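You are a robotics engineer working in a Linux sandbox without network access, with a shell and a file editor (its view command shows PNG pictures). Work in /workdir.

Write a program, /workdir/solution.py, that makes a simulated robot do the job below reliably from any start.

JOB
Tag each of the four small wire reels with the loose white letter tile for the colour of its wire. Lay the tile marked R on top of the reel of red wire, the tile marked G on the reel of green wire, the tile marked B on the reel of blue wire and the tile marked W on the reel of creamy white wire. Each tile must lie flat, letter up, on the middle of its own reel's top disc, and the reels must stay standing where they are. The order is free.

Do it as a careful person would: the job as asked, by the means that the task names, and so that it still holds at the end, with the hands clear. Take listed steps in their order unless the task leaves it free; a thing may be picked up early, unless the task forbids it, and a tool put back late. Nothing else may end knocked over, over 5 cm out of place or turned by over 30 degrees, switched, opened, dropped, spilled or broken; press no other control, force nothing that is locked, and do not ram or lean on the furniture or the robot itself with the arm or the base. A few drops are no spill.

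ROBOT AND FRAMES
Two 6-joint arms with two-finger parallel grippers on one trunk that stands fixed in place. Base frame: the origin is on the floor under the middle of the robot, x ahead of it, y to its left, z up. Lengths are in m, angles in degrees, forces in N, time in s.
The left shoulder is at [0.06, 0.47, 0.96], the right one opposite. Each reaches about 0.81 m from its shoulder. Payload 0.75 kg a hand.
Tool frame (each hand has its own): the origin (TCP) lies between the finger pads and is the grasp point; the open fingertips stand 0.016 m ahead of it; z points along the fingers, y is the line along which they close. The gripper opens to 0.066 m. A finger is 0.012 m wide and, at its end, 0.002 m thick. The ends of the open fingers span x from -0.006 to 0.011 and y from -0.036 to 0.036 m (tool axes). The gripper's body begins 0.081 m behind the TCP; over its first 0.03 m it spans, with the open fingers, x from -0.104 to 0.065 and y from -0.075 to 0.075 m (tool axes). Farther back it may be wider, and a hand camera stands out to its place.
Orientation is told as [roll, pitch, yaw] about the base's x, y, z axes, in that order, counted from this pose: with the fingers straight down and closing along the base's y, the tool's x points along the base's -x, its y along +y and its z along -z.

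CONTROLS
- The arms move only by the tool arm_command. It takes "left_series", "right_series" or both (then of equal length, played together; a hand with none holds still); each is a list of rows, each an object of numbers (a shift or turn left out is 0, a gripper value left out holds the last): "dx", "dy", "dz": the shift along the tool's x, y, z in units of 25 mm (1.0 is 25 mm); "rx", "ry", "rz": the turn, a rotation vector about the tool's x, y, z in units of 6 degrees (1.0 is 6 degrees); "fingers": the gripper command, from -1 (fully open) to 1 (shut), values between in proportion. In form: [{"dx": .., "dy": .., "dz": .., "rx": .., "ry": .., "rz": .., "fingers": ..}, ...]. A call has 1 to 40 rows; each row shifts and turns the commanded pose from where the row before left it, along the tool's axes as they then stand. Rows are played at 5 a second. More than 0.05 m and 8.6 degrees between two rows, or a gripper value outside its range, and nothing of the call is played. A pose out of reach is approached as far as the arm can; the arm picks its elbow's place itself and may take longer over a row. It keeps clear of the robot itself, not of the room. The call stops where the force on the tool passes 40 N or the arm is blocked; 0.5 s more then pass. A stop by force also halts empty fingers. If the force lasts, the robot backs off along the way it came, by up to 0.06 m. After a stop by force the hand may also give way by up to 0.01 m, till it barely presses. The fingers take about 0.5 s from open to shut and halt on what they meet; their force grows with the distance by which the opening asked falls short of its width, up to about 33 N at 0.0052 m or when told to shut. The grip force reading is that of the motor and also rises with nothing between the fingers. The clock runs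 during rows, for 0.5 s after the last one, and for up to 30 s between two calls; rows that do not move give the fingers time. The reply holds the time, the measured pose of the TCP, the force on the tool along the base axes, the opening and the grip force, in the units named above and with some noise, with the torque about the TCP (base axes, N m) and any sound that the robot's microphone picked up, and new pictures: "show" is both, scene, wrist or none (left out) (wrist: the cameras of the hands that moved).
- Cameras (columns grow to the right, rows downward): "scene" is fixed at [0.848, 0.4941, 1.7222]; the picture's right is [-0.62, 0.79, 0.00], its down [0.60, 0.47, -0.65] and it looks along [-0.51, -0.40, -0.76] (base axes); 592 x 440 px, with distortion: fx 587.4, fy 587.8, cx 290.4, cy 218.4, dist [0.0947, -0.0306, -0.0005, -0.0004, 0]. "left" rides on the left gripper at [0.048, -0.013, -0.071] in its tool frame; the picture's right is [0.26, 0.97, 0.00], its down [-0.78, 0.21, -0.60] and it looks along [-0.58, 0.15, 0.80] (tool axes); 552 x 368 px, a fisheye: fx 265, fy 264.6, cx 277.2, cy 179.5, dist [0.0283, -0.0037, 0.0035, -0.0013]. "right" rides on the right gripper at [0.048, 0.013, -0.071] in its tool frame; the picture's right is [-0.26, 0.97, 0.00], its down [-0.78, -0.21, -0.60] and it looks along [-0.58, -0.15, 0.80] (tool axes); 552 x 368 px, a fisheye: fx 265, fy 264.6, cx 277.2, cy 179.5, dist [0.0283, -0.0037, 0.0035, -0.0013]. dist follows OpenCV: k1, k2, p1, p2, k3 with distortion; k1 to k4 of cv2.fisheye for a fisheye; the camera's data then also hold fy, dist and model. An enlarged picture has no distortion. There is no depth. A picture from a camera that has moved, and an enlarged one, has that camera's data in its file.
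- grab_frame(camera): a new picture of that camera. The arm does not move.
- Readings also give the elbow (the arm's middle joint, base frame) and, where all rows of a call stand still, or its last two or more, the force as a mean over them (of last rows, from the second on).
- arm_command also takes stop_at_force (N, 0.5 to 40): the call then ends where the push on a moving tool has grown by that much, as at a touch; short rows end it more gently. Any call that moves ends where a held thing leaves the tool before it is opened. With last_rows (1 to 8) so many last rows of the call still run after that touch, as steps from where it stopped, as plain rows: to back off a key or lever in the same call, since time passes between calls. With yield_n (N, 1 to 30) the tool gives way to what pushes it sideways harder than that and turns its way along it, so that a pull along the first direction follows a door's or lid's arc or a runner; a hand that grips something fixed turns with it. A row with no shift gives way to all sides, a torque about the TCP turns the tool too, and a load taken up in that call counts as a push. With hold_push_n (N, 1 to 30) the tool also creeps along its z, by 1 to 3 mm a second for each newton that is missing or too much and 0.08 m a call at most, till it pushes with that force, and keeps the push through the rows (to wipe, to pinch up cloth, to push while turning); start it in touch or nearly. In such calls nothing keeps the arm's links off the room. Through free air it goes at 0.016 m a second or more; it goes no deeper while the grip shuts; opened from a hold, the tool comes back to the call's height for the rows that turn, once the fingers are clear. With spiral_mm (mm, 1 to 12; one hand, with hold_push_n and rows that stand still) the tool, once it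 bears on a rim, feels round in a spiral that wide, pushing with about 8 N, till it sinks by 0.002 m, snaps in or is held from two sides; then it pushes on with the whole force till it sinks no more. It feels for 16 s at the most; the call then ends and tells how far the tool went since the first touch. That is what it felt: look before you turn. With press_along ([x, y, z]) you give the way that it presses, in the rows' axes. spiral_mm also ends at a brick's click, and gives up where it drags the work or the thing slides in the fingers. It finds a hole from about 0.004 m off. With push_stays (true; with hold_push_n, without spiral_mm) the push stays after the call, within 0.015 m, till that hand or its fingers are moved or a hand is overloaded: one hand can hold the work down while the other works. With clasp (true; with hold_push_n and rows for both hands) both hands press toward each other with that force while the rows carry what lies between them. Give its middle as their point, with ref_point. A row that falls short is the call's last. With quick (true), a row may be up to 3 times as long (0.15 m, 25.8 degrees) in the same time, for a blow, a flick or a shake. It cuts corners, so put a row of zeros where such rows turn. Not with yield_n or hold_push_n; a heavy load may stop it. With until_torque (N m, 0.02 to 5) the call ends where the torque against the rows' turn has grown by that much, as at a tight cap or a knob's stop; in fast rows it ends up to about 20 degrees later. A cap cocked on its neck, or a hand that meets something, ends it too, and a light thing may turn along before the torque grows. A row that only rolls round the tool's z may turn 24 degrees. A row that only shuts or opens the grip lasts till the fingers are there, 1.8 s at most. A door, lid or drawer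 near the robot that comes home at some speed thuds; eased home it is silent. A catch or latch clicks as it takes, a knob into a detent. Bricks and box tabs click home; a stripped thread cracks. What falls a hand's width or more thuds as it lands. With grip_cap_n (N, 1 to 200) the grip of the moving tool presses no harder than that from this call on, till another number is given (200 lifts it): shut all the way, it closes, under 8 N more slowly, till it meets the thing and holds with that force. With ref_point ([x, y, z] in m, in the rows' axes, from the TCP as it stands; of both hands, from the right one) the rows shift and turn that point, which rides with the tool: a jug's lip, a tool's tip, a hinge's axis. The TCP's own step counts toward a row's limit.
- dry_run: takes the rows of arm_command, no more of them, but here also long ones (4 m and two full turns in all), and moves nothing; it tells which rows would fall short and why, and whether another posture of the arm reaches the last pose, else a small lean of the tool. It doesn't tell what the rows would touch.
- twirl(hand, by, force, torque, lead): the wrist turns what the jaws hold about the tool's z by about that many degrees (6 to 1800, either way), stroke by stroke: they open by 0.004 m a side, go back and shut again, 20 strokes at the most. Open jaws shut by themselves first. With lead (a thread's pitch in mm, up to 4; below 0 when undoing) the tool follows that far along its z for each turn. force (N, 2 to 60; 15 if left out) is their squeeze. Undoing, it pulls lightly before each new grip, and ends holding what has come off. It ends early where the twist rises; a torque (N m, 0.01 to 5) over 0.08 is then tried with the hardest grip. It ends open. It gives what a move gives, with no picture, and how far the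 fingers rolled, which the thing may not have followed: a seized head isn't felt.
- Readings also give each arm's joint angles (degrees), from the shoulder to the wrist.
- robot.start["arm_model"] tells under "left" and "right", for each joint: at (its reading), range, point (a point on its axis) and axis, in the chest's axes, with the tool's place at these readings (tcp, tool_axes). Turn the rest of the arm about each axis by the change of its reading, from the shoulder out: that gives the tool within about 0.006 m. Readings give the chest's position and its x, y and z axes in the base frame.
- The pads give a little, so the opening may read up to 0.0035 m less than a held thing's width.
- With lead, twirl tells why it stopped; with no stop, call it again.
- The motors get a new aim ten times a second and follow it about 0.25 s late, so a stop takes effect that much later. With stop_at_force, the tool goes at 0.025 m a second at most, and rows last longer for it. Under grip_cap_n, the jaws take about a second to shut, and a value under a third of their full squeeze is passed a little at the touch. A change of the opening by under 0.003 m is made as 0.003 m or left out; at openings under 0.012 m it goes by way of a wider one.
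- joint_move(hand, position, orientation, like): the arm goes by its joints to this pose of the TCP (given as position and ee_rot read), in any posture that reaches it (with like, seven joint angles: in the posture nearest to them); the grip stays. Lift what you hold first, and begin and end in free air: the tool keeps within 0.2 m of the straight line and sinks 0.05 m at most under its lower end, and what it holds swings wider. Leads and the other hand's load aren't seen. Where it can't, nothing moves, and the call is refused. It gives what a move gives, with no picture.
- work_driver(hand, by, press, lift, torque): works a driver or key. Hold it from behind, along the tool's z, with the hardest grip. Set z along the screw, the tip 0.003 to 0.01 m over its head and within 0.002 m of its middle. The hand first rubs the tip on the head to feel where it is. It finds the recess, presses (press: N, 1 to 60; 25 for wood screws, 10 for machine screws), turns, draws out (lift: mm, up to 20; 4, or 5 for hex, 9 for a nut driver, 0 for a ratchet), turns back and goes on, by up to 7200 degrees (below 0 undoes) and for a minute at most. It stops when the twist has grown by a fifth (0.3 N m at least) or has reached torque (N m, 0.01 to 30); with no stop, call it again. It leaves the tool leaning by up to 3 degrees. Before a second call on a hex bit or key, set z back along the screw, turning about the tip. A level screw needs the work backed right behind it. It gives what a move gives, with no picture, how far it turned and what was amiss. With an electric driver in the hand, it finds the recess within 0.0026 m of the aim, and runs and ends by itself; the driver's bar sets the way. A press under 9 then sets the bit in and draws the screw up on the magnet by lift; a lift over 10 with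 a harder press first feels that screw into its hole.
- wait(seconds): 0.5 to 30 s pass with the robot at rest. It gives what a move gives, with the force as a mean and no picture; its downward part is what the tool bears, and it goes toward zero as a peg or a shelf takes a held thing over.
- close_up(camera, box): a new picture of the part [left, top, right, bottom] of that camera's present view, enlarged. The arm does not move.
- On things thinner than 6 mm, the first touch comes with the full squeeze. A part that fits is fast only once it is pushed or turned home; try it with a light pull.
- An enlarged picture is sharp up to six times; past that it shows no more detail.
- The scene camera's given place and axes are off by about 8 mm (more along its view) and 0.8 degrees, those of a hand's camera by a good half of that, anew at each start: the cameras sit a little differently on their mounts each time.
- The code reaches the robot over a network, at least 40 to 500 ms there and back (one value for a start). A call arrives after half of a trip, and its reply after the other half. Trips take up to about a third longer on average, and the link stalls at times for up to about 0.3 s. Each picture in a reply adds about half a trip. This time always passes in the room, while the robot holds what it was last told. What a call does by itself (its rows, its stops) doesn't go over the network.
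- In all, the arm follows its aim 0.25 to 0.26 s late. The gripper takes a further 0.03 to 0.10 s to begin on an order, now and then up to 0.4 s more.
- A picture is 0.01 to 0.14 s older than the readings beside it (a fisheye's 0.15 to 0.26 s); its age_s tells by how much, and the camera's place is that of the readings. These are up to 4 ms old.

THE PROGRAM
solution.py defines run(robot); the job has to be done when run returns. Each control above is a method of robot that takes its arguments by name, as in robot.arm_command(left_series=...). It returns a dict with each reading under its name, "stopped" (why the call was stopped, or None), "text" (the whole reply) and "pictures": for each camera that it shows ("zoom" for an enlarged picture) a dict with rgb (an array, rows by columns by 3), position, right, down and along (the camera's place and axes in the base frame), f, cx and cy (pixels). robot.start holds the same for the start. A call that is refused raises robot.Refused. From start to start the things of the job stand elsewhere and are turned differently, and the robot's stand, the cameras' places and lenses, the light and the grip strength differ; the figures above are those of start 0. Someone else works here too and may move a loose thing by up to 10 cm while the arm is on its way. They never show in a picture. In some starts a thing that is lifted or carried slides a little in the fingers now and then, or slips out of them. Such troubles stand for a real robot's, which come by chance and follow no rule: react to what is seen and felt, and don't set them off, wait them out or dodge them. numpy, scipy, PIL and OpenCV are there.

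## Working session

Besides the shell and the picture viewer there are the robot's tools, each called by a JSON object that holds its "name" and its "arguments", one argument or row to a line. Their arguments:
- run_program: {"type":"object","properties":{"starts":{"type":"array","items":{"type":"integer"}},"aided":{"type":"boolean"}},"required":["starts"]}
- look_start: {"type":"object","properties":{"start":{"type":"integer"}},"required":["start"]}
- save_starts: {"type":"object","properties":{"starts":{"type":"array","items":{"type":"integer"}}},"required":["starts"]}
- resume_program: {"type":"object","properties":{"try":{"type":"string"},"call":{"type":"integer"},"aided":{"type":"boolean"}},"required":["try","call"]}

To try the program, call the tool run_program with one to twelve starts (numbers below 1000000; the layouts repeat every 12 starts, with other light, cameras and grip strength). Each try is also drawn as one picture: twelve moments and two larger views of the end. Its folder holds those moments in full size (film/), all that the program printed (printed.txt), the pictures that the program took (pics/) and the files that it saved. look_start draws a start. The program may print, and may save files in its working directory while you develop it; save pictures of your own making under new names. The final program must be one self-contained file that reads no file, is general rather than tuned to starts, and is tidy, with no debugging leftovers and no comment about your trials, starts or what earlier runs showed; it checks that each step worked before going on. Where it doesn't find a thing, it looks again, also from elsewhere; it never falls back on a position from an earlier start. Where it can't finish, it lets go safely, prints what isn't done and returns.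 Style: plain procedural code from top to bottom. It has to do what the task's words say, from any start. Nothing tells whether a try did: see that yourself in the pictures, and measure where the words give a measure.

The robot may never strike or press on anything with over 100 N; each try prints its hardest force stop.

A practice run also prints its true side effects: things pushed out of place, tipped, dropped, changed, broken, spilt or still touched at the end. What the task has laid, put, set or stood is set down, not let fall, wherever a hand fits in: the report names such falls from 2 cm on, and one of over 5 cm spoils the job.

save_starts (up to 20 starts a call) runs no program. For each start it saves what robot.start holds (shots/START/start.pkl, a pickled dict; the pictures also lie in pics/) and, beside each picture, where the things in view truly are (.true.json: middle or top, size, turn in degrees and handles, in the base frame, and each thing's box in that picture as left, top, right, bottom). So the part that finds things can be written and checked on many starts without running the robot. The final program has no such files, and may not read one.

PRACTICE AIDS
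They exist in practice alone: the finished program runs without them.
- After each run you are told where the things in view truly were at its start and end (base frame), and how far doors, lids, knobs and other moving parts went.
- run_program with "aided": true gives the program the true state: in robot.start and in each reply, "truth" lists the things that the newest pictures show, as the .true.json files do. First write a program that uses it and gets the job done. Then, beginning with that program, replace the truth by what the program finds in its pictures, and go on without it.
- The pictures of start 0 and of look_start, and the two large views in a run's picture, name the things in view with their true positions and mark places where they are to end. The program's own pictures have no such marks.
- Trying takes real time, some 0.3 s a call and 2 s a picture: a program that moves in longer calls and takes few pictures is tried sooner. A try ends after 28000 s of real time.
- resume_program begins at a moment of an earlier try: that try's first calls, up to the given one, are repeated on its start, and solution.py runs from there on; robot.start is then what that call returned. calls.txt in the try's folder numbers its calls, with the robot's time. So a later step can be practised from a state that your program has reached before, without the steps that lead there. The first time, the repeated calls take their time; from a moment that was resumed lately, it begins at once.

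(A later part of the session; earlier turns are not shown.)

View /workdir/runs/011_start0/film.png

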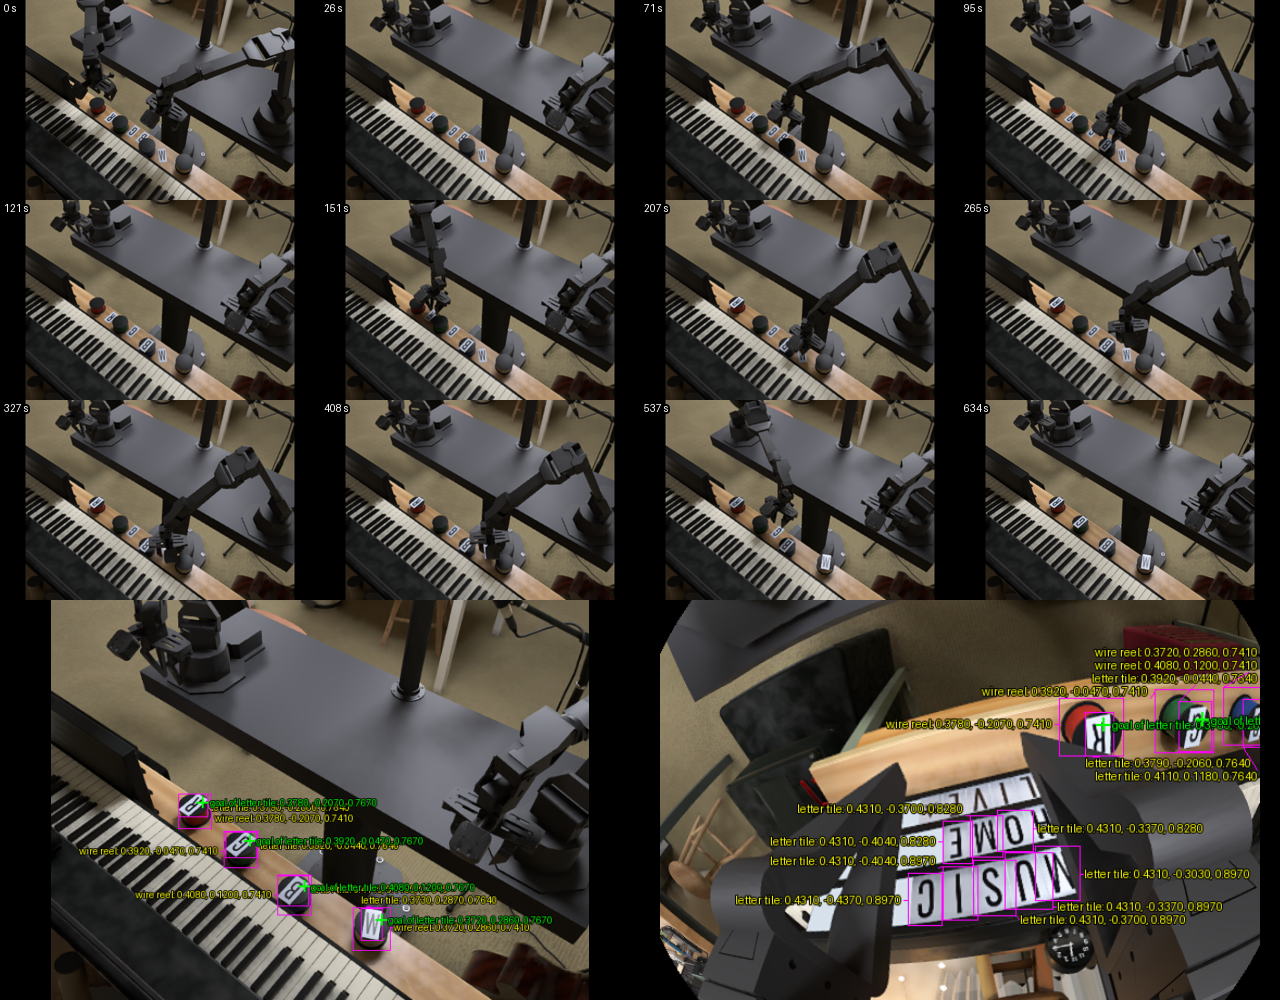

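```bash
cd /workdir; wc -l src/*; grep -v " track " runs/011_start0/log.txt | cut -c1-230 | sed -n '11,200p'
```

```text
   96 src/a_base.py
  210 src/b_vision.py
  197 src/c_find.py
  195 src/d_move.py
  119 src/e_map.py
   63 src/f_room.py
  165 src/g_plan.py
  309 src/h_act.py
 1354 total
#20 MAP tG(0.379,0.014,0) tW(0.392,0.189,-136) tB(0.379,0.070,0) tR(0.384,-0.116,0) rW(0.378,0.286) rG(0.396,-0.043) rB(0.413,0.125) rR(0.385,-0.200) edge 0.336 box -0.278
#22 look left rG:0.95/38 rB:0.75/24 tR:1.00/28 tB:1.00/35 tW:1.00/32 tG:1.00/21 [-2.4, -1.6, -0.4, -1.1, -1.6, -1.2]
#22 plan B left 2.361 (2.361 -0.07664 18 0.044 None)
#26 down 0.04 [0.3, -0.7, 40.5, 0.1, -0.2, -0.0]
#28 down 0.022 [-0.0, 0.0, 21.3, 0.3, 0.0, -0.1]
#30 down 0.011 [0.7, -0.3, 11.9, -0.1, -0.2, 0.3]
#32 down 0.004 [0.1, -0.2, 3.5, -0.4, 0.5, -0.1]
#34 touch [0.4, -0.7, -0.1, 0.1, 0.1, -0.1] [-8.5, 14.1, 9.0]
#35 shut 0.0317 [-0.0, -4.0, 0.0, 0.0, 0.0, 0.0]
#43 over [0.9, 0.6, 8.5, -0.1, 0.1, -0.3]
#46 set [-0.1, -0.2, 5.6, -0.2, -0.1, 0.5] [-0.0124, -0.0002, 0.0047]
#48 set [-0.0, -1.3, 2.7, -0.3, 0.1, -0.0] [-0.0124, -0.0002, 0.0047]
#49 set down [1.3, 0.2, 1.4, -0.0, -0.3, 0.1] [-0.2, -0.3, 6.3]
#50 set down [0.6, -0.8, 1.1, -0.1, 0.0, -0.4] [-8.3, 7.5, 8.2]
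#51 set down [0.9, -0.8, 1.1, -0.3, -0.0, 0.2] [1.1, -0.1, 9.1]
#52 set down [1.5, -0.8, 0.9, -0.1, -0.6, 0.1] [3.2, -1.3, 9.3]
#52 placed True 0.0317
#58 look left rW:0.98/54 rB:0.89/43 rG:0.97/30 tW:1.00/36 tB^:1.00/35 [-0.9, -1.9, -0.6, -0.2, -1.5, -0.6]
#58 MAP tG(0.379,0.015,-0) tW(0.393,0.189,-136) tR(0.385,-0.117,0) tB(0.415,0.123,0^) rW(0.378,0.285) rG(0.396,-0.042) rB(0.412,0.124) rR(0.385,-0.200) edge 0.336 box -0.278
#61 look right rR:0.97/31 rG:1.00/26 tG:1.00/30 tR:1.00/29 [7.5, -13.5, -1.0, -1.0, 2.8, -3.8]
#61 plan R right 3.635 (4.026 0.12 18 0.044 None)
#65 down 0.04 [2.2, 0.7, 38.8, -0.1, -0.1, -0.3]
#67 down 0.022 [0.8, -1.3, 22.2, -0.7, -0.5, -0.1]
#69 down 0.011 [-0.2, 0.7, 10.1, 0.2, -0.4, -0.0]
#71 down 0.004 [-0.4, -0.0, 4.2, -0.2, -0.1, -0.0]
#73 touch [-0.0, 0.7, -0.7, -0.1, 0.3, 0.1] [-7.4, -8.8, 9.5]
#74 shut 0.0317 [0.0, 0.0, 0.0, 0.0, 0.0, 0.0]
#81 over [0.1, 0.1, 8.8, 0.1, -0.0, -0.1]
#84 set [-1.6, -1.3, 3.1, -0.1, 0.5, 0.3] [-0.0173, 0.0001, 0.0061]
#86 set [1.9, -0.2, 2.5, -0.1, 0.1, -0.3] [-0.0173, 0.0001, 0.0061]
#88 set [1.0, -0.8, 1.3, -0.3, 0.0, 0.1] [-0.0174, 0.0001, 0.0061]
#89 set down [0.8, 0.4, 1.2, 0.1, -0.2, -0.0] [3.8, 3.8, 8.1]
#90 set down [1.0, 1.2, 1.1, 0.3, -0.4, 0.1] [3.6, 4.8, 8.6]
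#91 set down [-0.3, 0.4, 0.9, -0.1, 0.1, 0.2] [-1.2, -4.0, 8.6]
#91 placed True 0.0317
#96 look right rG:0.99/45 rR:0.89/43 tR^:1.00/35 [7.6, -10.0, -3.8, -0.3, 3.2, -3.3]
#96 MAP tG(0.379,0.015,0) tW(0.393,0.189,-136) tB(0.415,0.123,0^) tR(0.385,-0.200,2^) rW(0.378,0.285) rG(0.397,-0.040) rB(0.412,0.124) rR(0.384,-0.201) edge 0.336 box -0.278
#99 look left rW:0.98/42 rB:1.00/32 tW:1.00/35 tG:1.00/18 [-2.1, -1.3, 0.2, -0.7, -1.3, -1.1]
#99 plan W left 6.746 (6.72 -0 16 0 [-17.0, 17.0, 0.0, 0.0, 0.0, 0.0])
#104 down 0.04 [-1.3, 0.6, 39.9, 0.8, 0.3, 0.1]
#106 down 0.022 [0.6, -1.5, 21.4, -0.3, -0.2, -0.2]
#108 down 0.011 [-0.3, -0.9, 11.3, -0.3, -0.2, -0.2]
#110 down 0.004 [-0.7, 1.2, 3.8, 0.0, 0.2, -0.2]
#112 touch [-0.3, 0.7, 0.1, -0.3, -0.1, -0.0] [-7.3, 7.8, 9.8]
#114 slid [1.7, -1.8, 0.2, -0.6, -0.6, 0.1] [11.2, -9.2, -3.8]
#122 look left rW:0.98/38 rB:0.98/29 tW:1.00/35 [-2.1, -2.0, 0.0, -0.5, -1.2, -1.0]
#122 MAP tG(0.380,0.013,0) tW(0.379,0.201,-137) tB(0.415,0.123,0^) tR(0.385,-0.200,2^) rW(0.378,0.286) rG(0.397,-0.040) rB(0.412,0.124) rR(0.384,-0.201) edge 0.336 box -0.278
#124 look left rW:0.97/29 rB:0.83/19 tW:1.00/35 tB^:1.00/32 [0.7, -2.4, -1.3, 0.4, -1.9, -0.5]
#124 plan W left 4.572 (4.758 43 6 0.04 None)
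#128 down 0.04 [-0.0, 1.1, 38.8, 0.1, 0.1, -0.1]
#130 down 0.022 [-0.7, 1.5, 21.4, 0.1, 0.4, 0.2]
#132 down 0.011 [-1.0, -0.1, 9.9, 0.2, 0.3, -0.1]
#134 down 0.004 [1.1, -0.9, 5.2, -0.0, -0.2, -0.2]
#136 touch [1.3, -1.2, -0.4, -0.1, -0.3, -0.3] [1.3, -1.8, 11.7]
#137 shut 0.0364 [-4.0, 0.0, 0.0, 0.0, 0.0, 0.0]
#137 placed False 0.0364
#144 look left rW:0.97/34 rB:0.84/19 tB^:1.00/32 tW:1.00/35 [0.8, -2.5, -1.4, 0.4, -1.9, -0.5]
#144 MAP tG(0.380,0.013,0) tW(0.379,0.201,-137) tB(0.415,0.123,0^) tR(0.385,-0.200,2^) rW(0.378,0.285) rG(0.397,-0.040) rB(0.412,0.124) rR(0.384,-0.201) edge 0.336 box -0.278
#146 look left rW:0.97/31 rB:0.84/20 tW:1.00/35 tB^:1.00/33 [0.7, -2.3, -1.3, 0.3, -1.8, -0.5]
#146 plan W left 3.529 (3.502 42.87 6 0.04 None)
#150 down 0.04 [-0.4, -0.5, 40.6, 0.3, -0.2, -0.3]
#152 down 0.022 [-0.4, -0.5, 21.9, -0.2, 0.1, 0.1]
#154 down 0.011 [-1.0, 1.7, 9.3, 0.4, 0.4, -0.4]
#156 down 0.004 [0.4, -0.4, 4.0, 0.0, -0.1, 0.1]
#158 touch [0.5, -0.5, -0.5, 0.0, -0.1, -0.1] [-6.1, 4.6, 10.3]
#159 shut 0.0392 [-4.0, 0.0, 0.0, 0.0, 0.0, 0.0]
#159 placed False 0.0392
#166 look left rW:0.97/34 rB:0.84/18 tW:1.00/35 tB^:1.00/32 [0.7, -2.7, -1.3, 0.4, -1.9, -0.5]
#166 MAP tG(0.380,0.013,0) tW(0.379,0.202,-137) tB(0.415,0.123,0^) tR(0.385,-0.200,2^) rW(0.378,0.285) rG(0.397,-0.040) rB(0.412,0.124) rR(0.384,-0.201) edge 0.336 box -0.278
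#168 look left rW:0.97/30 rB:0.84/19 tW:1.00/35 tB^:1.00/33 [0.8, -2.4, -1.5, 0.4, -1.9, -0.6]
#168 plan W left 3.756 (3.688 42.91 6 0.04 None)
#172 down 0.04 [-0.4, 0.4, 39.8, -0.2, -0.0, -0.2]
#174 down 0.022 [0.7, 0.5, 22.3, 0.3, 0.4, 0.4]
#176 down 0.011 [-0.4, -1.1, 11.4, -0.2, -0.1, -0.0]
#178 down 0.004 [-1.6, 0.6, 3.6, 0.1, 0.3, -0.2]
#180 touch [0.2, 0.2, -0.6, 0.3, 0.1, -0.2] [-13.4, 13.1, 12.2]
#181 shut 0.0385 [-4.0, 0.0, 0.0, 0.0, 0.0, 0.0]
#181 placed False 0.0385
#189 look left rW:0.97/34 rB:0.84/19 tW:1.00/35 tB^:1.00/32 [0.7, -2.6, -1.3, 0.4, -1.8, -0.5]
#189 MAP tG(0.380,0.013,0) tW(0.379,0.202,-137) tB(0.415,0.123,0^) tR(0.385,-0.200,2^) rW(0.378,0.285) rG(0.397,-0.040) rB(0.412,0.124) rR(0.384,-0.201) edge 0.336 box -0.278
#191 look left rW:0.97/30 rB:0.84/20 tW:1.00/35 tB^:1.00/33 [0.8, -2.5, -1.1, 0.4, -1.8, -0.5]
#191 plan W left 4.234 (4.187 42.65 6 0.04 None)
#195 down 0.04 [-0.7, 0.5, 38.4, 0.0, -0.0, -0.0]
#197 down 0.022 [-0.1, 0.6, 21.2, 0.2, -0.1, 0.0]
#199 down 0.011 [-0.1, -0.3, 11.2, 0.0, 0.1, 0.0]
#201 down 0.004 [0.6, -1.5, 5.0, -0.2, 0.1, -0.1]
#203 touch [0.6, -1.7, -0.5, -0.2, 0.0, -0.1] [-1.7, -0.8, 10.9]
#204 shut 0.0367 [-4.0, 0.0, 0.0, 0.0, 0.0, 0.0]
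#204 placed False 0.0367
#211 look left rW:0.97/33 rB:0.84/19 tW:1.00/35 tB^:1.00/32 [0.8, -2.5, -1.4, 0.3, -1.9, -0.6]
#211 MAP tG(0.380,0.013,0) tW(0.379,0.202,-137) tB(0.415,0.123,0^) tR(0.385,-0.200,2^) rW(0.378,0.285) rG(0.397,-0.040) rB(0.412,0.124) rR(0.384,-0.201) edge 0.336 box -0.278
#213 look left rW:0.97/31 rB:0.84/20 tB^:1.00/33 tW:1.00/35 [0.9, -2.7, -1.4, 0.4, -1.9, -0.5]
#213 plan W left 4.325 (4.257 42.59 6 0.04 None)
#217 down 0.04 [-1.0, 1.0, 39.9, 0.1, -0.2, -0.4]
#219 down 0.022 [1.8, -0.8, 22.3, 0.0, -0.2, 0.0]
#221 down 0.011 [-0.6, 0.5, 10.3, 0.2, 0.2, 0.1]
#223 down 0.004 [-1.1, 0.4, 4.7, 0.1, 0.2, -0.2]
#225 touch [-1.6, 0.7, -0.6, 0.2, 0.5, -0.5] [-12.2, 10.1, 14.2]
#226 shut 0.0317 [-4.0, 0.0, 0.0, 0.0, 0.0, 0.0]
#235 over [-0.1, -0.7, 9.3, -0.0, 0.2, -0.2]
#238 set [-0.0, 1.1, 6.2, -0.1, 0.3, -0.1] [0.0065, -0.0001, -0.0011]
#240 set [1.7, -1.0, 2.1, -0.4, -0.2, -0.0] [0.0064, -0.0001, -0.001]
#242 set [-1.3, 1.7, 1.5, 0.4, 0.4, 0.2] [0.0064, -0.0001, -0.001]
#244 set [0.1, -0.6, 1.4, -0.1, -0.0, -0.1] [0.0064, -0.0001, -0.001]
#245 set down [0.4, -1.0, 1.0, -0.4, -0.1, -0.1] [0.8, -0.7, 7.8]
#246 set down [1.3, 0.2, 0.9, 0.0, -0.4, -0.1] [0.0, 1.2, 7.8]
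#246 placed True 0.0317
#252 look left rW:0.87/42 tW^:1.00/35 [3.3, -6.1, -1.3, 0.2, -1.9, -0.7]
#252 MAP tG(0.380,0.013,0) tB(0.415,0.123,0^) tR(0.385,-0.200,2^) tW(0.379,0.285,-153^) rW(0.378,0.285) rG(0.397,-0.040) rB(0.412,0.124) rR(0.384,-0.201) edge 0.336 box -0.278
#255 look right rG:0.92/38 rB:0.92/36 rR:0.82/44 tG:1.00/35 [10.6, -12.1, -2.6, -1.2, 3.1, -3.8]
#255 plan G right 7.009 (6.94 30 8 0 [-9.2, 22.2, 0.0, 0.0, 0.0, 0.0])
#265 look right rG:0.99/39 rR:0.79/23 tG:1.00/35 [4.2, -6.8, 2.1, -0.8, 4.6, -1.7]
#265 MAP tG(0.380,0.016,0) tB(0.415,0.123,0^) tR(0.385,-0.200,2^) tW(0.379,0.285,-153^) rW(0.378,0.285) rG(0.397,-0.041) rB(0.412,0.126) rR(0.384,-0.201) edge 0.336 box -0.278
#268 look left rB:0.90/36 rG:0.89/16 tG:1.00/35 [-0.5, 2.0, -0.3, -0.4, -1.7, -0.2]
#268 plan G left 6.707 (6.95 -30 8 0 [-9.2, 22.2, 0.0, 0.0, 0.0, 0.0])
#273 down 0.04 [2.1, -0.1, 41.3, 0.6, 0.1, -0.2]
#275 down 0.022 [-0.3, -0.1, 20.9, -0.2, 0.2, -0.2]
#277 down 0.011 [-0.9, -1.0, 11.0, -0.1, -0.1, -0.0]
#279 down 0.004 [-1.1, -0.6, 4.4, -0.1, 0.0, -0.0]
#281 touch [0.6, 0.6, -0.4, -0.1, -0.4, -0.0] [-8.7, 13.0, 7.2]
#283 slid [-0.8, -0.9, -0.6, -0.3, -0.1, 0.0] [9.6, -16.9, -5.9]
#291 look left rB:0.96/28 tG:1.00/35 [-0.9, 2.0, -0.7, -0.1, -1.8, -0.4]
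#291 MAP tG(0.371,0.034,-1) tB(0.415,0.123,0^) tR(0.385,-0.200,2^) tW(0.379,0.285,-153^) rW(0.378,0.285) rG(0.397,-0.041) rB(0.412,0.126) rR(0.384,-0.201) edge 0.336 box -0.278
#294 look right rG:0.86/21 tG:1.00/35 [6.3, -9.6, -1.9, -1.5, 3.4, -2.7]
#294 plan G right 1.744 (1.732 -0.5645 18 0.044 None)
#298 down 0.04 [1.1, 1.3, 42.3, 0.7, 0.5, 0.3]
#300 down 0.022 [1.5, -1.0, 21.5, -0.0, -0.3, -0.2]
#302 down 0.011 [-0.4, -0.2, 10.9, -0.2, 0.1, -0.2]
#304 down 0.004 [1.0, -0.0, 4.0, -0.1, -0.3, 0.3]
#306 touch [0.2, 0.7, -0.4, 0.1, 0.0, 0.2] [-7.3, -17.9, 8.0]
#307 shut 0.0317 [0.0, 0.0, 0.0, 0.0, 0.0, 0.0]
#314 over [0.6, 0.3, 8.2, 0.4, 0.3, 0.1]
#317 set [6.8, -5.4, 1.7, -0.3, 1.2, -0.5] [-0.0042, 0.0002, 0.0049]
#319 set [0.9, -1.4, 0.8, -0.2, -0.2, -0.2] [-0.0045, 0.0001, 0.0052]
#321 set [-1.2, -0.8, 0.8, -0.2, -0.1, -0.0] [-0.0045, 0.0001, 0.0051]
#322 set down [-0.8, 2.1, 1.0, 0.4, -0.1, 0.0] [-6.7, -14.7, 3.7]
#322 placed True 0.0317
#327 look right rB:0.84/41 rG:0.88/42 rR:0.81/40 tB^:1.00/36 tR^:1.00/36 tG^:1.00/35 [11.5, -12.5, -2.7, -1.2, 3.4, -3.9]
#327 MAP tB(0.415,0.123,0^) tR(0.385,-0.200,2^) tW(0.379,0.285,-153^) tG(0.397,-0.038,-1^) rW(0.378,0.285) rG(0.397,-0.041) rB(0.412,0.125) rR(0.384,-0.201) edge 0.336 box -0.278
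#330 look left rB:1.00/34 rW:0.88/42 tW^:1.00/35 [3.7, -2.6, -1.3, 0.3, -1.6, -0.9]
#333 look right rR:1.00/35 rG:0.88/43 rB:1.00/16 tG^:1.00/35 [2.6, -3.3, 3.3, -0.7, 5.0, -1.4]
#336 look left rW:0.86/44 rB:0.87/42 rG:0.92/50 tB^:1.00/35 tG^:1.00/36 tW^:1.00/36 [1.1, 1.7, -0.8, 0.0, -1.5, -0.2]
#339 look right rR:0.91/46 rG:0.97/34 tR^:1.00/35 [2.5, -3.1, 0.3, 0.8, 4.5, -2.0]
#339 MAP tB(0.415,0.123,0^) tR(0.385,-0.200,2^) tW(0.376,0.292,-153^) tG(0.397,-0.039,-1^) rW(0.375,0.291) rG(0.397,-0.041) rB(0.412,0.125) rR(0.384,-0.201) edge 0.336 box -0.278
```

```bash
cd /workdir; ls; wc -l src/*.py; cat my/build.sh; cat my/dbg.py; cat src/a_base.py src/b_vision.py
```

```text
__pycache__
my
pics
runs
shots
solution.py
src
start0
   96 src/a_base.py
  210 src/b_vision.py
  197 src/c_find.py
  195 src/d_move.py
  119 src/e_map.py
   63 src/f_room.py
  165 src/g_plan.py
  309 src/h_act.py
 1354 total
#!/bin/bash
cd /workdir; cat src/[a-y]_*.py "$@" > solution.py; python3 -m py_compile solution.py && echo built $(wc -l < solution.py) lines


import pickle
LOG = open("log.txt", "w", buffering=1)
CALLS = [0]
def fmt(v):
    if isinstance(v, np.ndarray) and v.shape == (6,): return str((v * [1e3, 1e3, 1e3, 1 / DEG, 1 / DEG, 1 / DEG]).round(1).tolist())
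    if isinstance(v, np.ndarray): return str(v.round(4).tolist())
    if isinstance(v, float): return "%.4g" % v
    if isinstance(v, tuple): return "(" + " ".join(map(fmt, v)) + ")"
    return str(v)
def note(*a): print("#%d" % CALLS[0], *map(fmt, a), file=LOG)
def note_map(scene, hands):
    note("MAP", *["%s%s%s(%.3f,%.3f%s)" % (t["kind"][0], t["name"], "" if t["seen"] else "?", *t["pose"][:2, 3], ",%.0f%s" % (heading(t["pose"][:3, 0]) / DEG, "^" * int(t["pose"][2, 3] > .75)) if t["kind"] == "tile" else "") for t in all_things(scene)], "edge %.3f box %.3f" % (scene["board"][0, 3], scene["box"]))
_play, _take_readings, _take_in, _place_view = play, take_readings, take_in, place_view
def take_readings(hand, reply):
    _take_readings(hand, reply); hand["force"] = np.array(reply[hand["side"] + "_force"])
def play(hand, aims, opening=None, rest=0, **options):
    r = _play(hand, aims, opening, rest, **options); CALLS[0] += (len(aims) + rest + 39) // 40
    if r["stopped"]: note("STOPPED", r["stopped"], "|", r["text"][:300].replace("\n", " "), hand["opening"])
    elif "sound" in r or "heard" in r["text"] or "thud" in r["text"]: note("SOUND", r["text"][-200:].replace("\n", " "))
    return r
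def take_in(scene, hand, view, slack):
    T = _take_in(scene, hand, view, slack)
    note("look", hand["side"], " ".join("%s%s%s:%.2f/%d" % (t["kind"][0], t["name"], "^" * int(t["pose"][2, 3] > .75), t["match"], t["pinned"]) for t in T), hand["drift"])
    return T
def place_view(hand, view):
    pickle.dump(dict(read=view["read"], **{k: hand[k] for k in ("side", "drift", "mount", "held", "opening")}), open("state%03d.pkl" % CALLS[0], "wb"))
    return _place_view(hand, view)
"""Lay each letter tile on the reel that holds wire of its colour.

The hand cameras measure everything. Tiles and reels have known shapes, so fitting their
outlines tells both where they are and how the hand truly stands above the board. A tile is
pinched across its width with both fingertips on the board, carried low and set on its reel.
Lengths are in metres and angles in radians, unless a name says otherwise.
"""
import functools
import itertools

import cv2
import numpy as np
from scipy.ndimage import map_coordinates
from scipy.optimize import linear_sum_assignment
from scipy.spatial.transform import Rotation

DEG = np.pi / 180
UP = np.array([0.0, 0.0, 1.0])
FINGERS_DOWN = np.diag([-1.0, 1.0, -1.0])

# The things.
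BOARD_Z = 0.72
TILE_LENGTH, TILE_WIDTH, TILE_THICK = 0.062, 0.0319, 0.0012
REEL_RADIUS, REEL_HEIGHT, DISC_THICK, WIRE_RADIUS = 0.0343, 0.043, 0.003, 0.030
TOP_Z = BOARD_Z + REEL_HEIGHT

# The gripper. A hand's pose is that of the point midway between its fingertips' ends.
TIP_AHEAD, FULL_OPENING = 0.016, 0.066
TIP_HALF_WIDTH, TIP_THICK = 0.005, 0.0016
FLARE_NEAR, FLARE_FAR, FLARE_OUT, FLARE_IN = 0.198, 0.360, 0.439, 0.0985


# ------------------------------------------------------------------ geometry

def turn_by(vector):
    return Rotation.from_rotvec(vector).as_matrix()


def turn_between(first, second):
    """The rotation vector, in the outer frame, that turns first into second."""
    return Rotation.from_matrix(second @ first.T).as_rotvec()


def heading(vector):
    return np.arctan2(vector[1], vector[0])


def wrapped(angle, period=2 * np.pi):
    return (angle + period / 2) % period - period / 2


def unit(vectors):
    return vectors / (np.linalg.norm(vectors, axis=-1, keepdims=True) + 1e-12)


def pose(position, axes=np.eye(3)):
    matrix = np.eye(4)
    matrix[:3, :3], matrix[:3, 3] = axes, position
    return matrix


def flat_pose(x, y, z, yaw=0.0):
    return pose([x, y, z], turn_by(UP * yaw))


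def inverse(frame):
    return pose(-frame[:3, 3] @ frame[:3, :3], frame[:3, :3].T)


def outward(frame, points):
    """Points given in a frame, in the outer frame."""
    return points @ frame[:3, :3].T + frame[:3, 3]


def inward(frame, points):
    """Points of the outer frame, in the given frame."""
    return (points - frame[:3, 3]) @ frame[:3, :3]


def nudged(frame, step):
    """A pose shifted by step[:3] and turned about its own origin by step[3:]."""
    return pose(frame[:3, 3] + step[:3], turn_by(step[3:]) @ frame[:3, :3])


def step_between(first, second):
    return np.r_[second[:3, 3] - first[:3, 3], turn_between(first[:3, :3], second[:3, :3])]


def raised(frame, height):
    return pose(frame[:3, 3] + UP * height, frame[:3, :3])


def distance(first, second):
    """The level distance between two poses."""
    return np.linalg.norm(first[:2, 3] - second[:2, 3])


# ------------------------------------------------------------------ pictures

def view_of(picture):
    """A picture with its lens, and the camera's pose as the motors read it."""
    axes = np.column_stack([picture["right"], picture["down"], picture["along"]])
    rgb = cv2.GaussianBlur(picture["rgb"].astype(np.float32), (0, 0), 0.6)
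    return {"rgb": rgb, "blue": rgb[:, :, 2].copy(), "bright": rgb.max(axis=2),
            "focal": np.array([picture["f"], picture.get("fy", picture["f"])]),
            "centre": np.array([picture["cx"], picture["cy"]]), "dist": picture.get("dist"),
            "pose": pose(picture["position"], Rotation.from_matrix(axes).as_matrix()),
            "hidden": np.zeros(rgb.shape[:2], np.uint8)}


def project(view, points):
    local = inward(view["pose"], points)
    if view["dist"] is None:
        scale = 1 / np.maximum(local[..., 2], 1e-3)
    else:
        off_axis = np.hypot(local[..., 0], local[..., 1]) + 1e-12
        angle = np.minimum(np.arctan2(off_axis, local[..., 2]), 1.6)
        scale = angle * np.polyval([*view["dist"][3::-1], 1], angle ** 2) / off_axis
    return local[..., :2] * scale[..., None] * view["focal"] + view["centre"]


def sample(image, pixels):
    return map_coordinates(image, [pixels[..., 1], pixels[..., 0]], order=1, mode="nearest")


def in_sight(view, pixels):
    """Which pixels lie in the picture, inside the lens's circle and clear of the hand."""
    rows, columns = view["hidden"].shape
    u, v = pixels[..., 0], pixels[..., 1]
    seen = (u > 3) & (v > 3) & (u < columns - 4) & (v < rows - 4)
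    if view["dist"] is not None:
        seen &= np.linalg.norm((pixels - view["centre"]) / view["focal"], axis=-1) < 1.05
    return seen & (view["hidden"][np.clip(v, 0, rows - 1).astype(int),
                                  np.clip(u, 0, columns - 1).astype(int)] == 0)


def hide(view, points, margin=3):
    """Marks what lies behind a convex body, given by points on it, as hidden."""
    ahead = points[inward(view["pose"], points)[:, 2] > 0.004]
    if len(ahead) > 2:
        hull = cv2.convexHull(np.clip(project(view, ahead), -5000, 5000).astype(np.int32))
        cv2.fillConvexPoly(view["hidden"], hull, 1)
        cv2.polylines(view["hidden"], [hull], True, 1, 2 * margin)


def finger_section(height, opening, side):
    """The four corners of a finger's cross-section at this height above its end."""
    near = TIP_HALF_WIDTH + FLARE_NEAR * height + np.clip(height - 0.047, 0, 0.01)
    far = -TIP_HALF_WIDTH - FLARE_FAR * min(height, 0.07)
    inner = opening / 2 + FLARE_IN * min(height, 0.07)
    outer = opening / 2 + TIP_THICK + FLARE_OUT * min(height, 0.058)
    return np.array([[x, side * y, -height] for x in (near, far) for y in (inner, outer)])


def hide_fingers(view, hand_pose, opening):
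    heights = [0, 0.015, 0.03, 0.047, 0.057, 0.07, 0.089]
    for side in (-1, 1):
        for low, high in zip(heights, heights[1:]):
            slab = np.vstack([finger_section(h, opening, side) for h in (low, high)])
            between = ((slab[:, None] + slab[None]) / 2).reshape(-1, 3)
            hide(view, outward(hand_pose, between))


def behind_reels(view, points, reels):
    """Which points one of the reels hides from the camera."""
    eye = view["pose"][:3, 3]
    hidden = np.zeros(len(points), bool)
    levels = [(DISC_THICK, REEL_RADIUS), (REEL_HEIGHT - DISC_THICK, REEL_RADIUS),
              (REEL_HEIGHT, REEL_RADIUS)] + [(h, WIRE_RADIUS) for h in (0.012, 0.021, 0.03)]
    for height, radius in levels:
        share = (BOARD_Z + height - points[:, 2]) / (eye[2] - points[:, 2])
        passing = points[:, :2] + share[:, None] * (eye - points)[:, :2]
        for reel in reels:
            hidden |= (share > 1e-4) & (np.linalg.norm(passing - reel["pose"][:2, 3], axis=1) < radius)
    return hidden


def from_above(view, z, xs, ys):
    """The picture laid onto the level z, rows along x and columns along y, and where it is valid."""
    grid = np.stack(np.broadcast_arrays(xs[:, None], ys[None], z), axis=-1)
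    pixels = project(view, grid).astype(np.float32)
    return cv2.remap(view["rgb"], pixels, None, cv2.INTER_LINEAR), in_sight(view, pixels)


# ------------------------------------------------------------------ fitting outlines

def plate_outline(eye, rim, normals, low, high):
    """A flat plate's outline: its lower edge where the side faces the eye, else its upper edge."""
    facing = np.sum((eye[:2] - rim) * normals, axis=1) > 0
    normals = np.c_[normals, np.zeros(len(rim))]
    return np.c_[rim, np.where(facing, low, high)], np.cross(UP, normals), normals


def tile_outline(eye):
    rim, normals = [], []
    for side in (-1, 1):
        rim += [(x, side * TILE_WIDTH / 2) for x in np.linspace(-0.029, 0.029, 30)]
        rim += [(side * TILE_LENGTH / 2, y) for y in np.linspace(-0.014, 0.014, 18)]
        normals += [(0, side)] * 30 + [(side, 0)] * 18
    return plate_outline(eye, np.array(rim), np.array(normals), 0, TILE_THICK)


def reel_outline(eye):
    angles = np.linspace(0, 2 * np.pi, 72, endpoint=False)
    normals = np.c_[np.cos(angles), np.sin(angles)]
    discs = [plate_outline(eye, REEL_RADIUS * normals, normals, top - DISC_THICK, top)
             for top in (DISC_THICK, REEL_HEIGHT)]
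    return tuple(np.vstack(parts) for parts in zip(*discs))


def fingers_outline(eye, opening):
    """The straight edges that bound the fingers' ends as the hand's camera sees them."""
    points, tangents, normals = [], [], []
    for side in (-1, 1):
        near_in, near_out, far_in, _ = finger_section(0, opening, side)
        up_near_in, up_near_out, up_far_in, _ = finger_section(0.028, opening, side)
        edges = [(near_out, up_near_out, 16, (0, side, 0)), (near_in, near_out, 3, (0, 0, 1))]
        if side * eye[1] < opening / 2 - eye[2] * FLARE_IN:
            edges += [(near_in, far_in, 8, (0, -side, 0)), (far_in, up_far_in, 12, (0, -side, 0))]
        else:
            edges += [(near_in, up_near_in, 12, (0, -side, 0))]
        for start, end, count, normal in edges:
            points += list(np.linspace(start, end, count + 2)[1:-1])
            tangents += [unit(end - start)] * count
            normals += [normal] * count
    return np.array(points), np.array(tangents), np.array(normals, float)


def outline(view, thing, reels):
    """The visible outline: points in the thing's frame, their pixels and outward pixel normals."""
    eye = inward(thing["pose"], view["pose"][:3, 3])
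    if thing["kind"] == "fingers":
        local, tangents, normals = fingers_outline(eye, thing["opening"])
    else:
        local, tangents, normals = (tile_outline if thing["kind"] == "tile" else reel_outline)(eye)
    pixels, ahead, beside = (project(view, outward(thing["pose"], local + shift))
                             for shift in (0, 1e-4 * tangents, 1e-4 * normals))
    across = unit((ahead - pixels)[:, ::-1] * [1, -1])
    across *= np.sign(np.sum(across * (beside - pixels), axis=1))[:, None]
    seen = in_sight(view, pixels)
    seen &= ~behind_reels(view, outward(thing["pose"], local + 0.0015 * normals), reels)
    return local[seen], pixels[seen], across[seen]


def find_edges(view, kind, pixels, across, reach):
    """How far along each normal the edge lies, in pixels, and whether it is a clear one."""
    offsets = np.arange(-np.ceil(reach) - 3, np.ceil(reach) + 3.1, 0.5)
    line = pixels[:, None] + offsets[None, :, None] * across[:, None]
    values = sample(view["blue" if kind == "tile" else "bright"], line)
    rise = (values[:, 4:] - values[:, :-4]) * (-1 if kind == "tile" else 1)
    contrast = rise / (values[:, 4:] + values[:, :-4] + 30)
    offsets = offsets[2:-2]
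    best = np.argmax(rise * np.exp(-0.5 * (offsets / reach) ** 2) * (abs(offsets) <= reach), axis=1)
    near = rise * (abs(offsets - offsets[best][:, None]) <= 2)
    weights = np.clip(near - 0.5 * near.max(axis=1, keepdims=True), 0, None)
    found = weights @ offsets / (weights.sum(axis=1) + 1e-9)
    return found, contrast[np.arange(len(best)), best] > 0.06


def fit_outlines(view, camera_slack, things, reaches):
    """Moves the camera and the things, each within its slack, till the outlines match the picture.

    A slack holds the likely error of a pose along and about x, y and z. Each thing gets "match",
    the share of its visible outline points that match, and "pinned", the number of those that
    fix it in its least certain direction.
    """
    bodies = [view] + things
    starts = [body["pose"] for body in bodies]
    slack = np.maximum(np.concatenate([camera_slack] + [thing["slack"] for thing in things]), 1e-6)
    reels = [thing for thing in things if thing["kind"] == "reel"]
    for reach in reaches:
        eye = view["pose"][:3, 3]
        slopes, misses, weights = [], [], []
        for number, thing in enumerate(things, 1):
            local, pixels, across = outline(view, thing, reels)
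            thing["match"], thing["pinned"] = 0.0, 0.0
            if len(local) < 4:
                continue
            points = outward(thing["pose"], local)
            per_metre = view["focal"][0] / np.linalg.norm(points.mean(axis=0) - eye)
            search = max(reach * per_metre, 1.5)
            miss, clear = find_edges(view, thing["kind"], pixels, across, search)
            noise = 0.25 + (0.0003 if thing["kind"] == "reel" else 0.00005) * per_metre
            pull = np.column_stack([np.sum((project(view, points + 1e-5 * axis) - pixels) * across, axis=1)
                                    for axis in np.eye(3)]) / 1e-5
            matched = unit(pull[clear & (abs(miss) < 3 * noise), :2])
            thing["match"] = len(matched) / len(local)
            thing["pinned"] = np.linalg.eigvalsh(matched.T @ matched)[0]
            slope = np.zeros((len(points), len(slack)))
            slope[:, :6] = -np.c_[pull, np.cross(points - eye, pull)]
            slope[:, 6 * number:6 * number + 6] = np.c_[pull, np.cross(points - thing["pose"][:3, 3], pull)]
            slopes.append(slope[clear])
            misses.append(miss[clear])
            weights.append(np.tile([noise, max(noise, search / 5)], (clear.sum(), 1)))
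        if not slopes:
            return
        slope, miss, (noise, spread) = np.vstack(slopes) * slack, np.concatenate(misses), np.vstack(weights).T
        gone = np.concatenate([step_between(start, body["pose"]) for start, body in zip(starts, bodies)]) / slack
        step = np.zeros(len(slack))
        for widening in (6, 3, 2, 2):
            trust = 1 / (1 + ((miss - slope @ step) / (widening * spread)) ** 2) ** 2 / (3 * spread ** 2)
            step = np.linalg.solve(slope.T @ (slope * trust[:, None]) + np.eye(len(slack)),
                                   slope.T @ (trust * miss) - gone)
        for body, own in zip(bodies, (step * slack).reshape(-1, 6)):
            body["pose"] = nudged(body["pose"], own)
```

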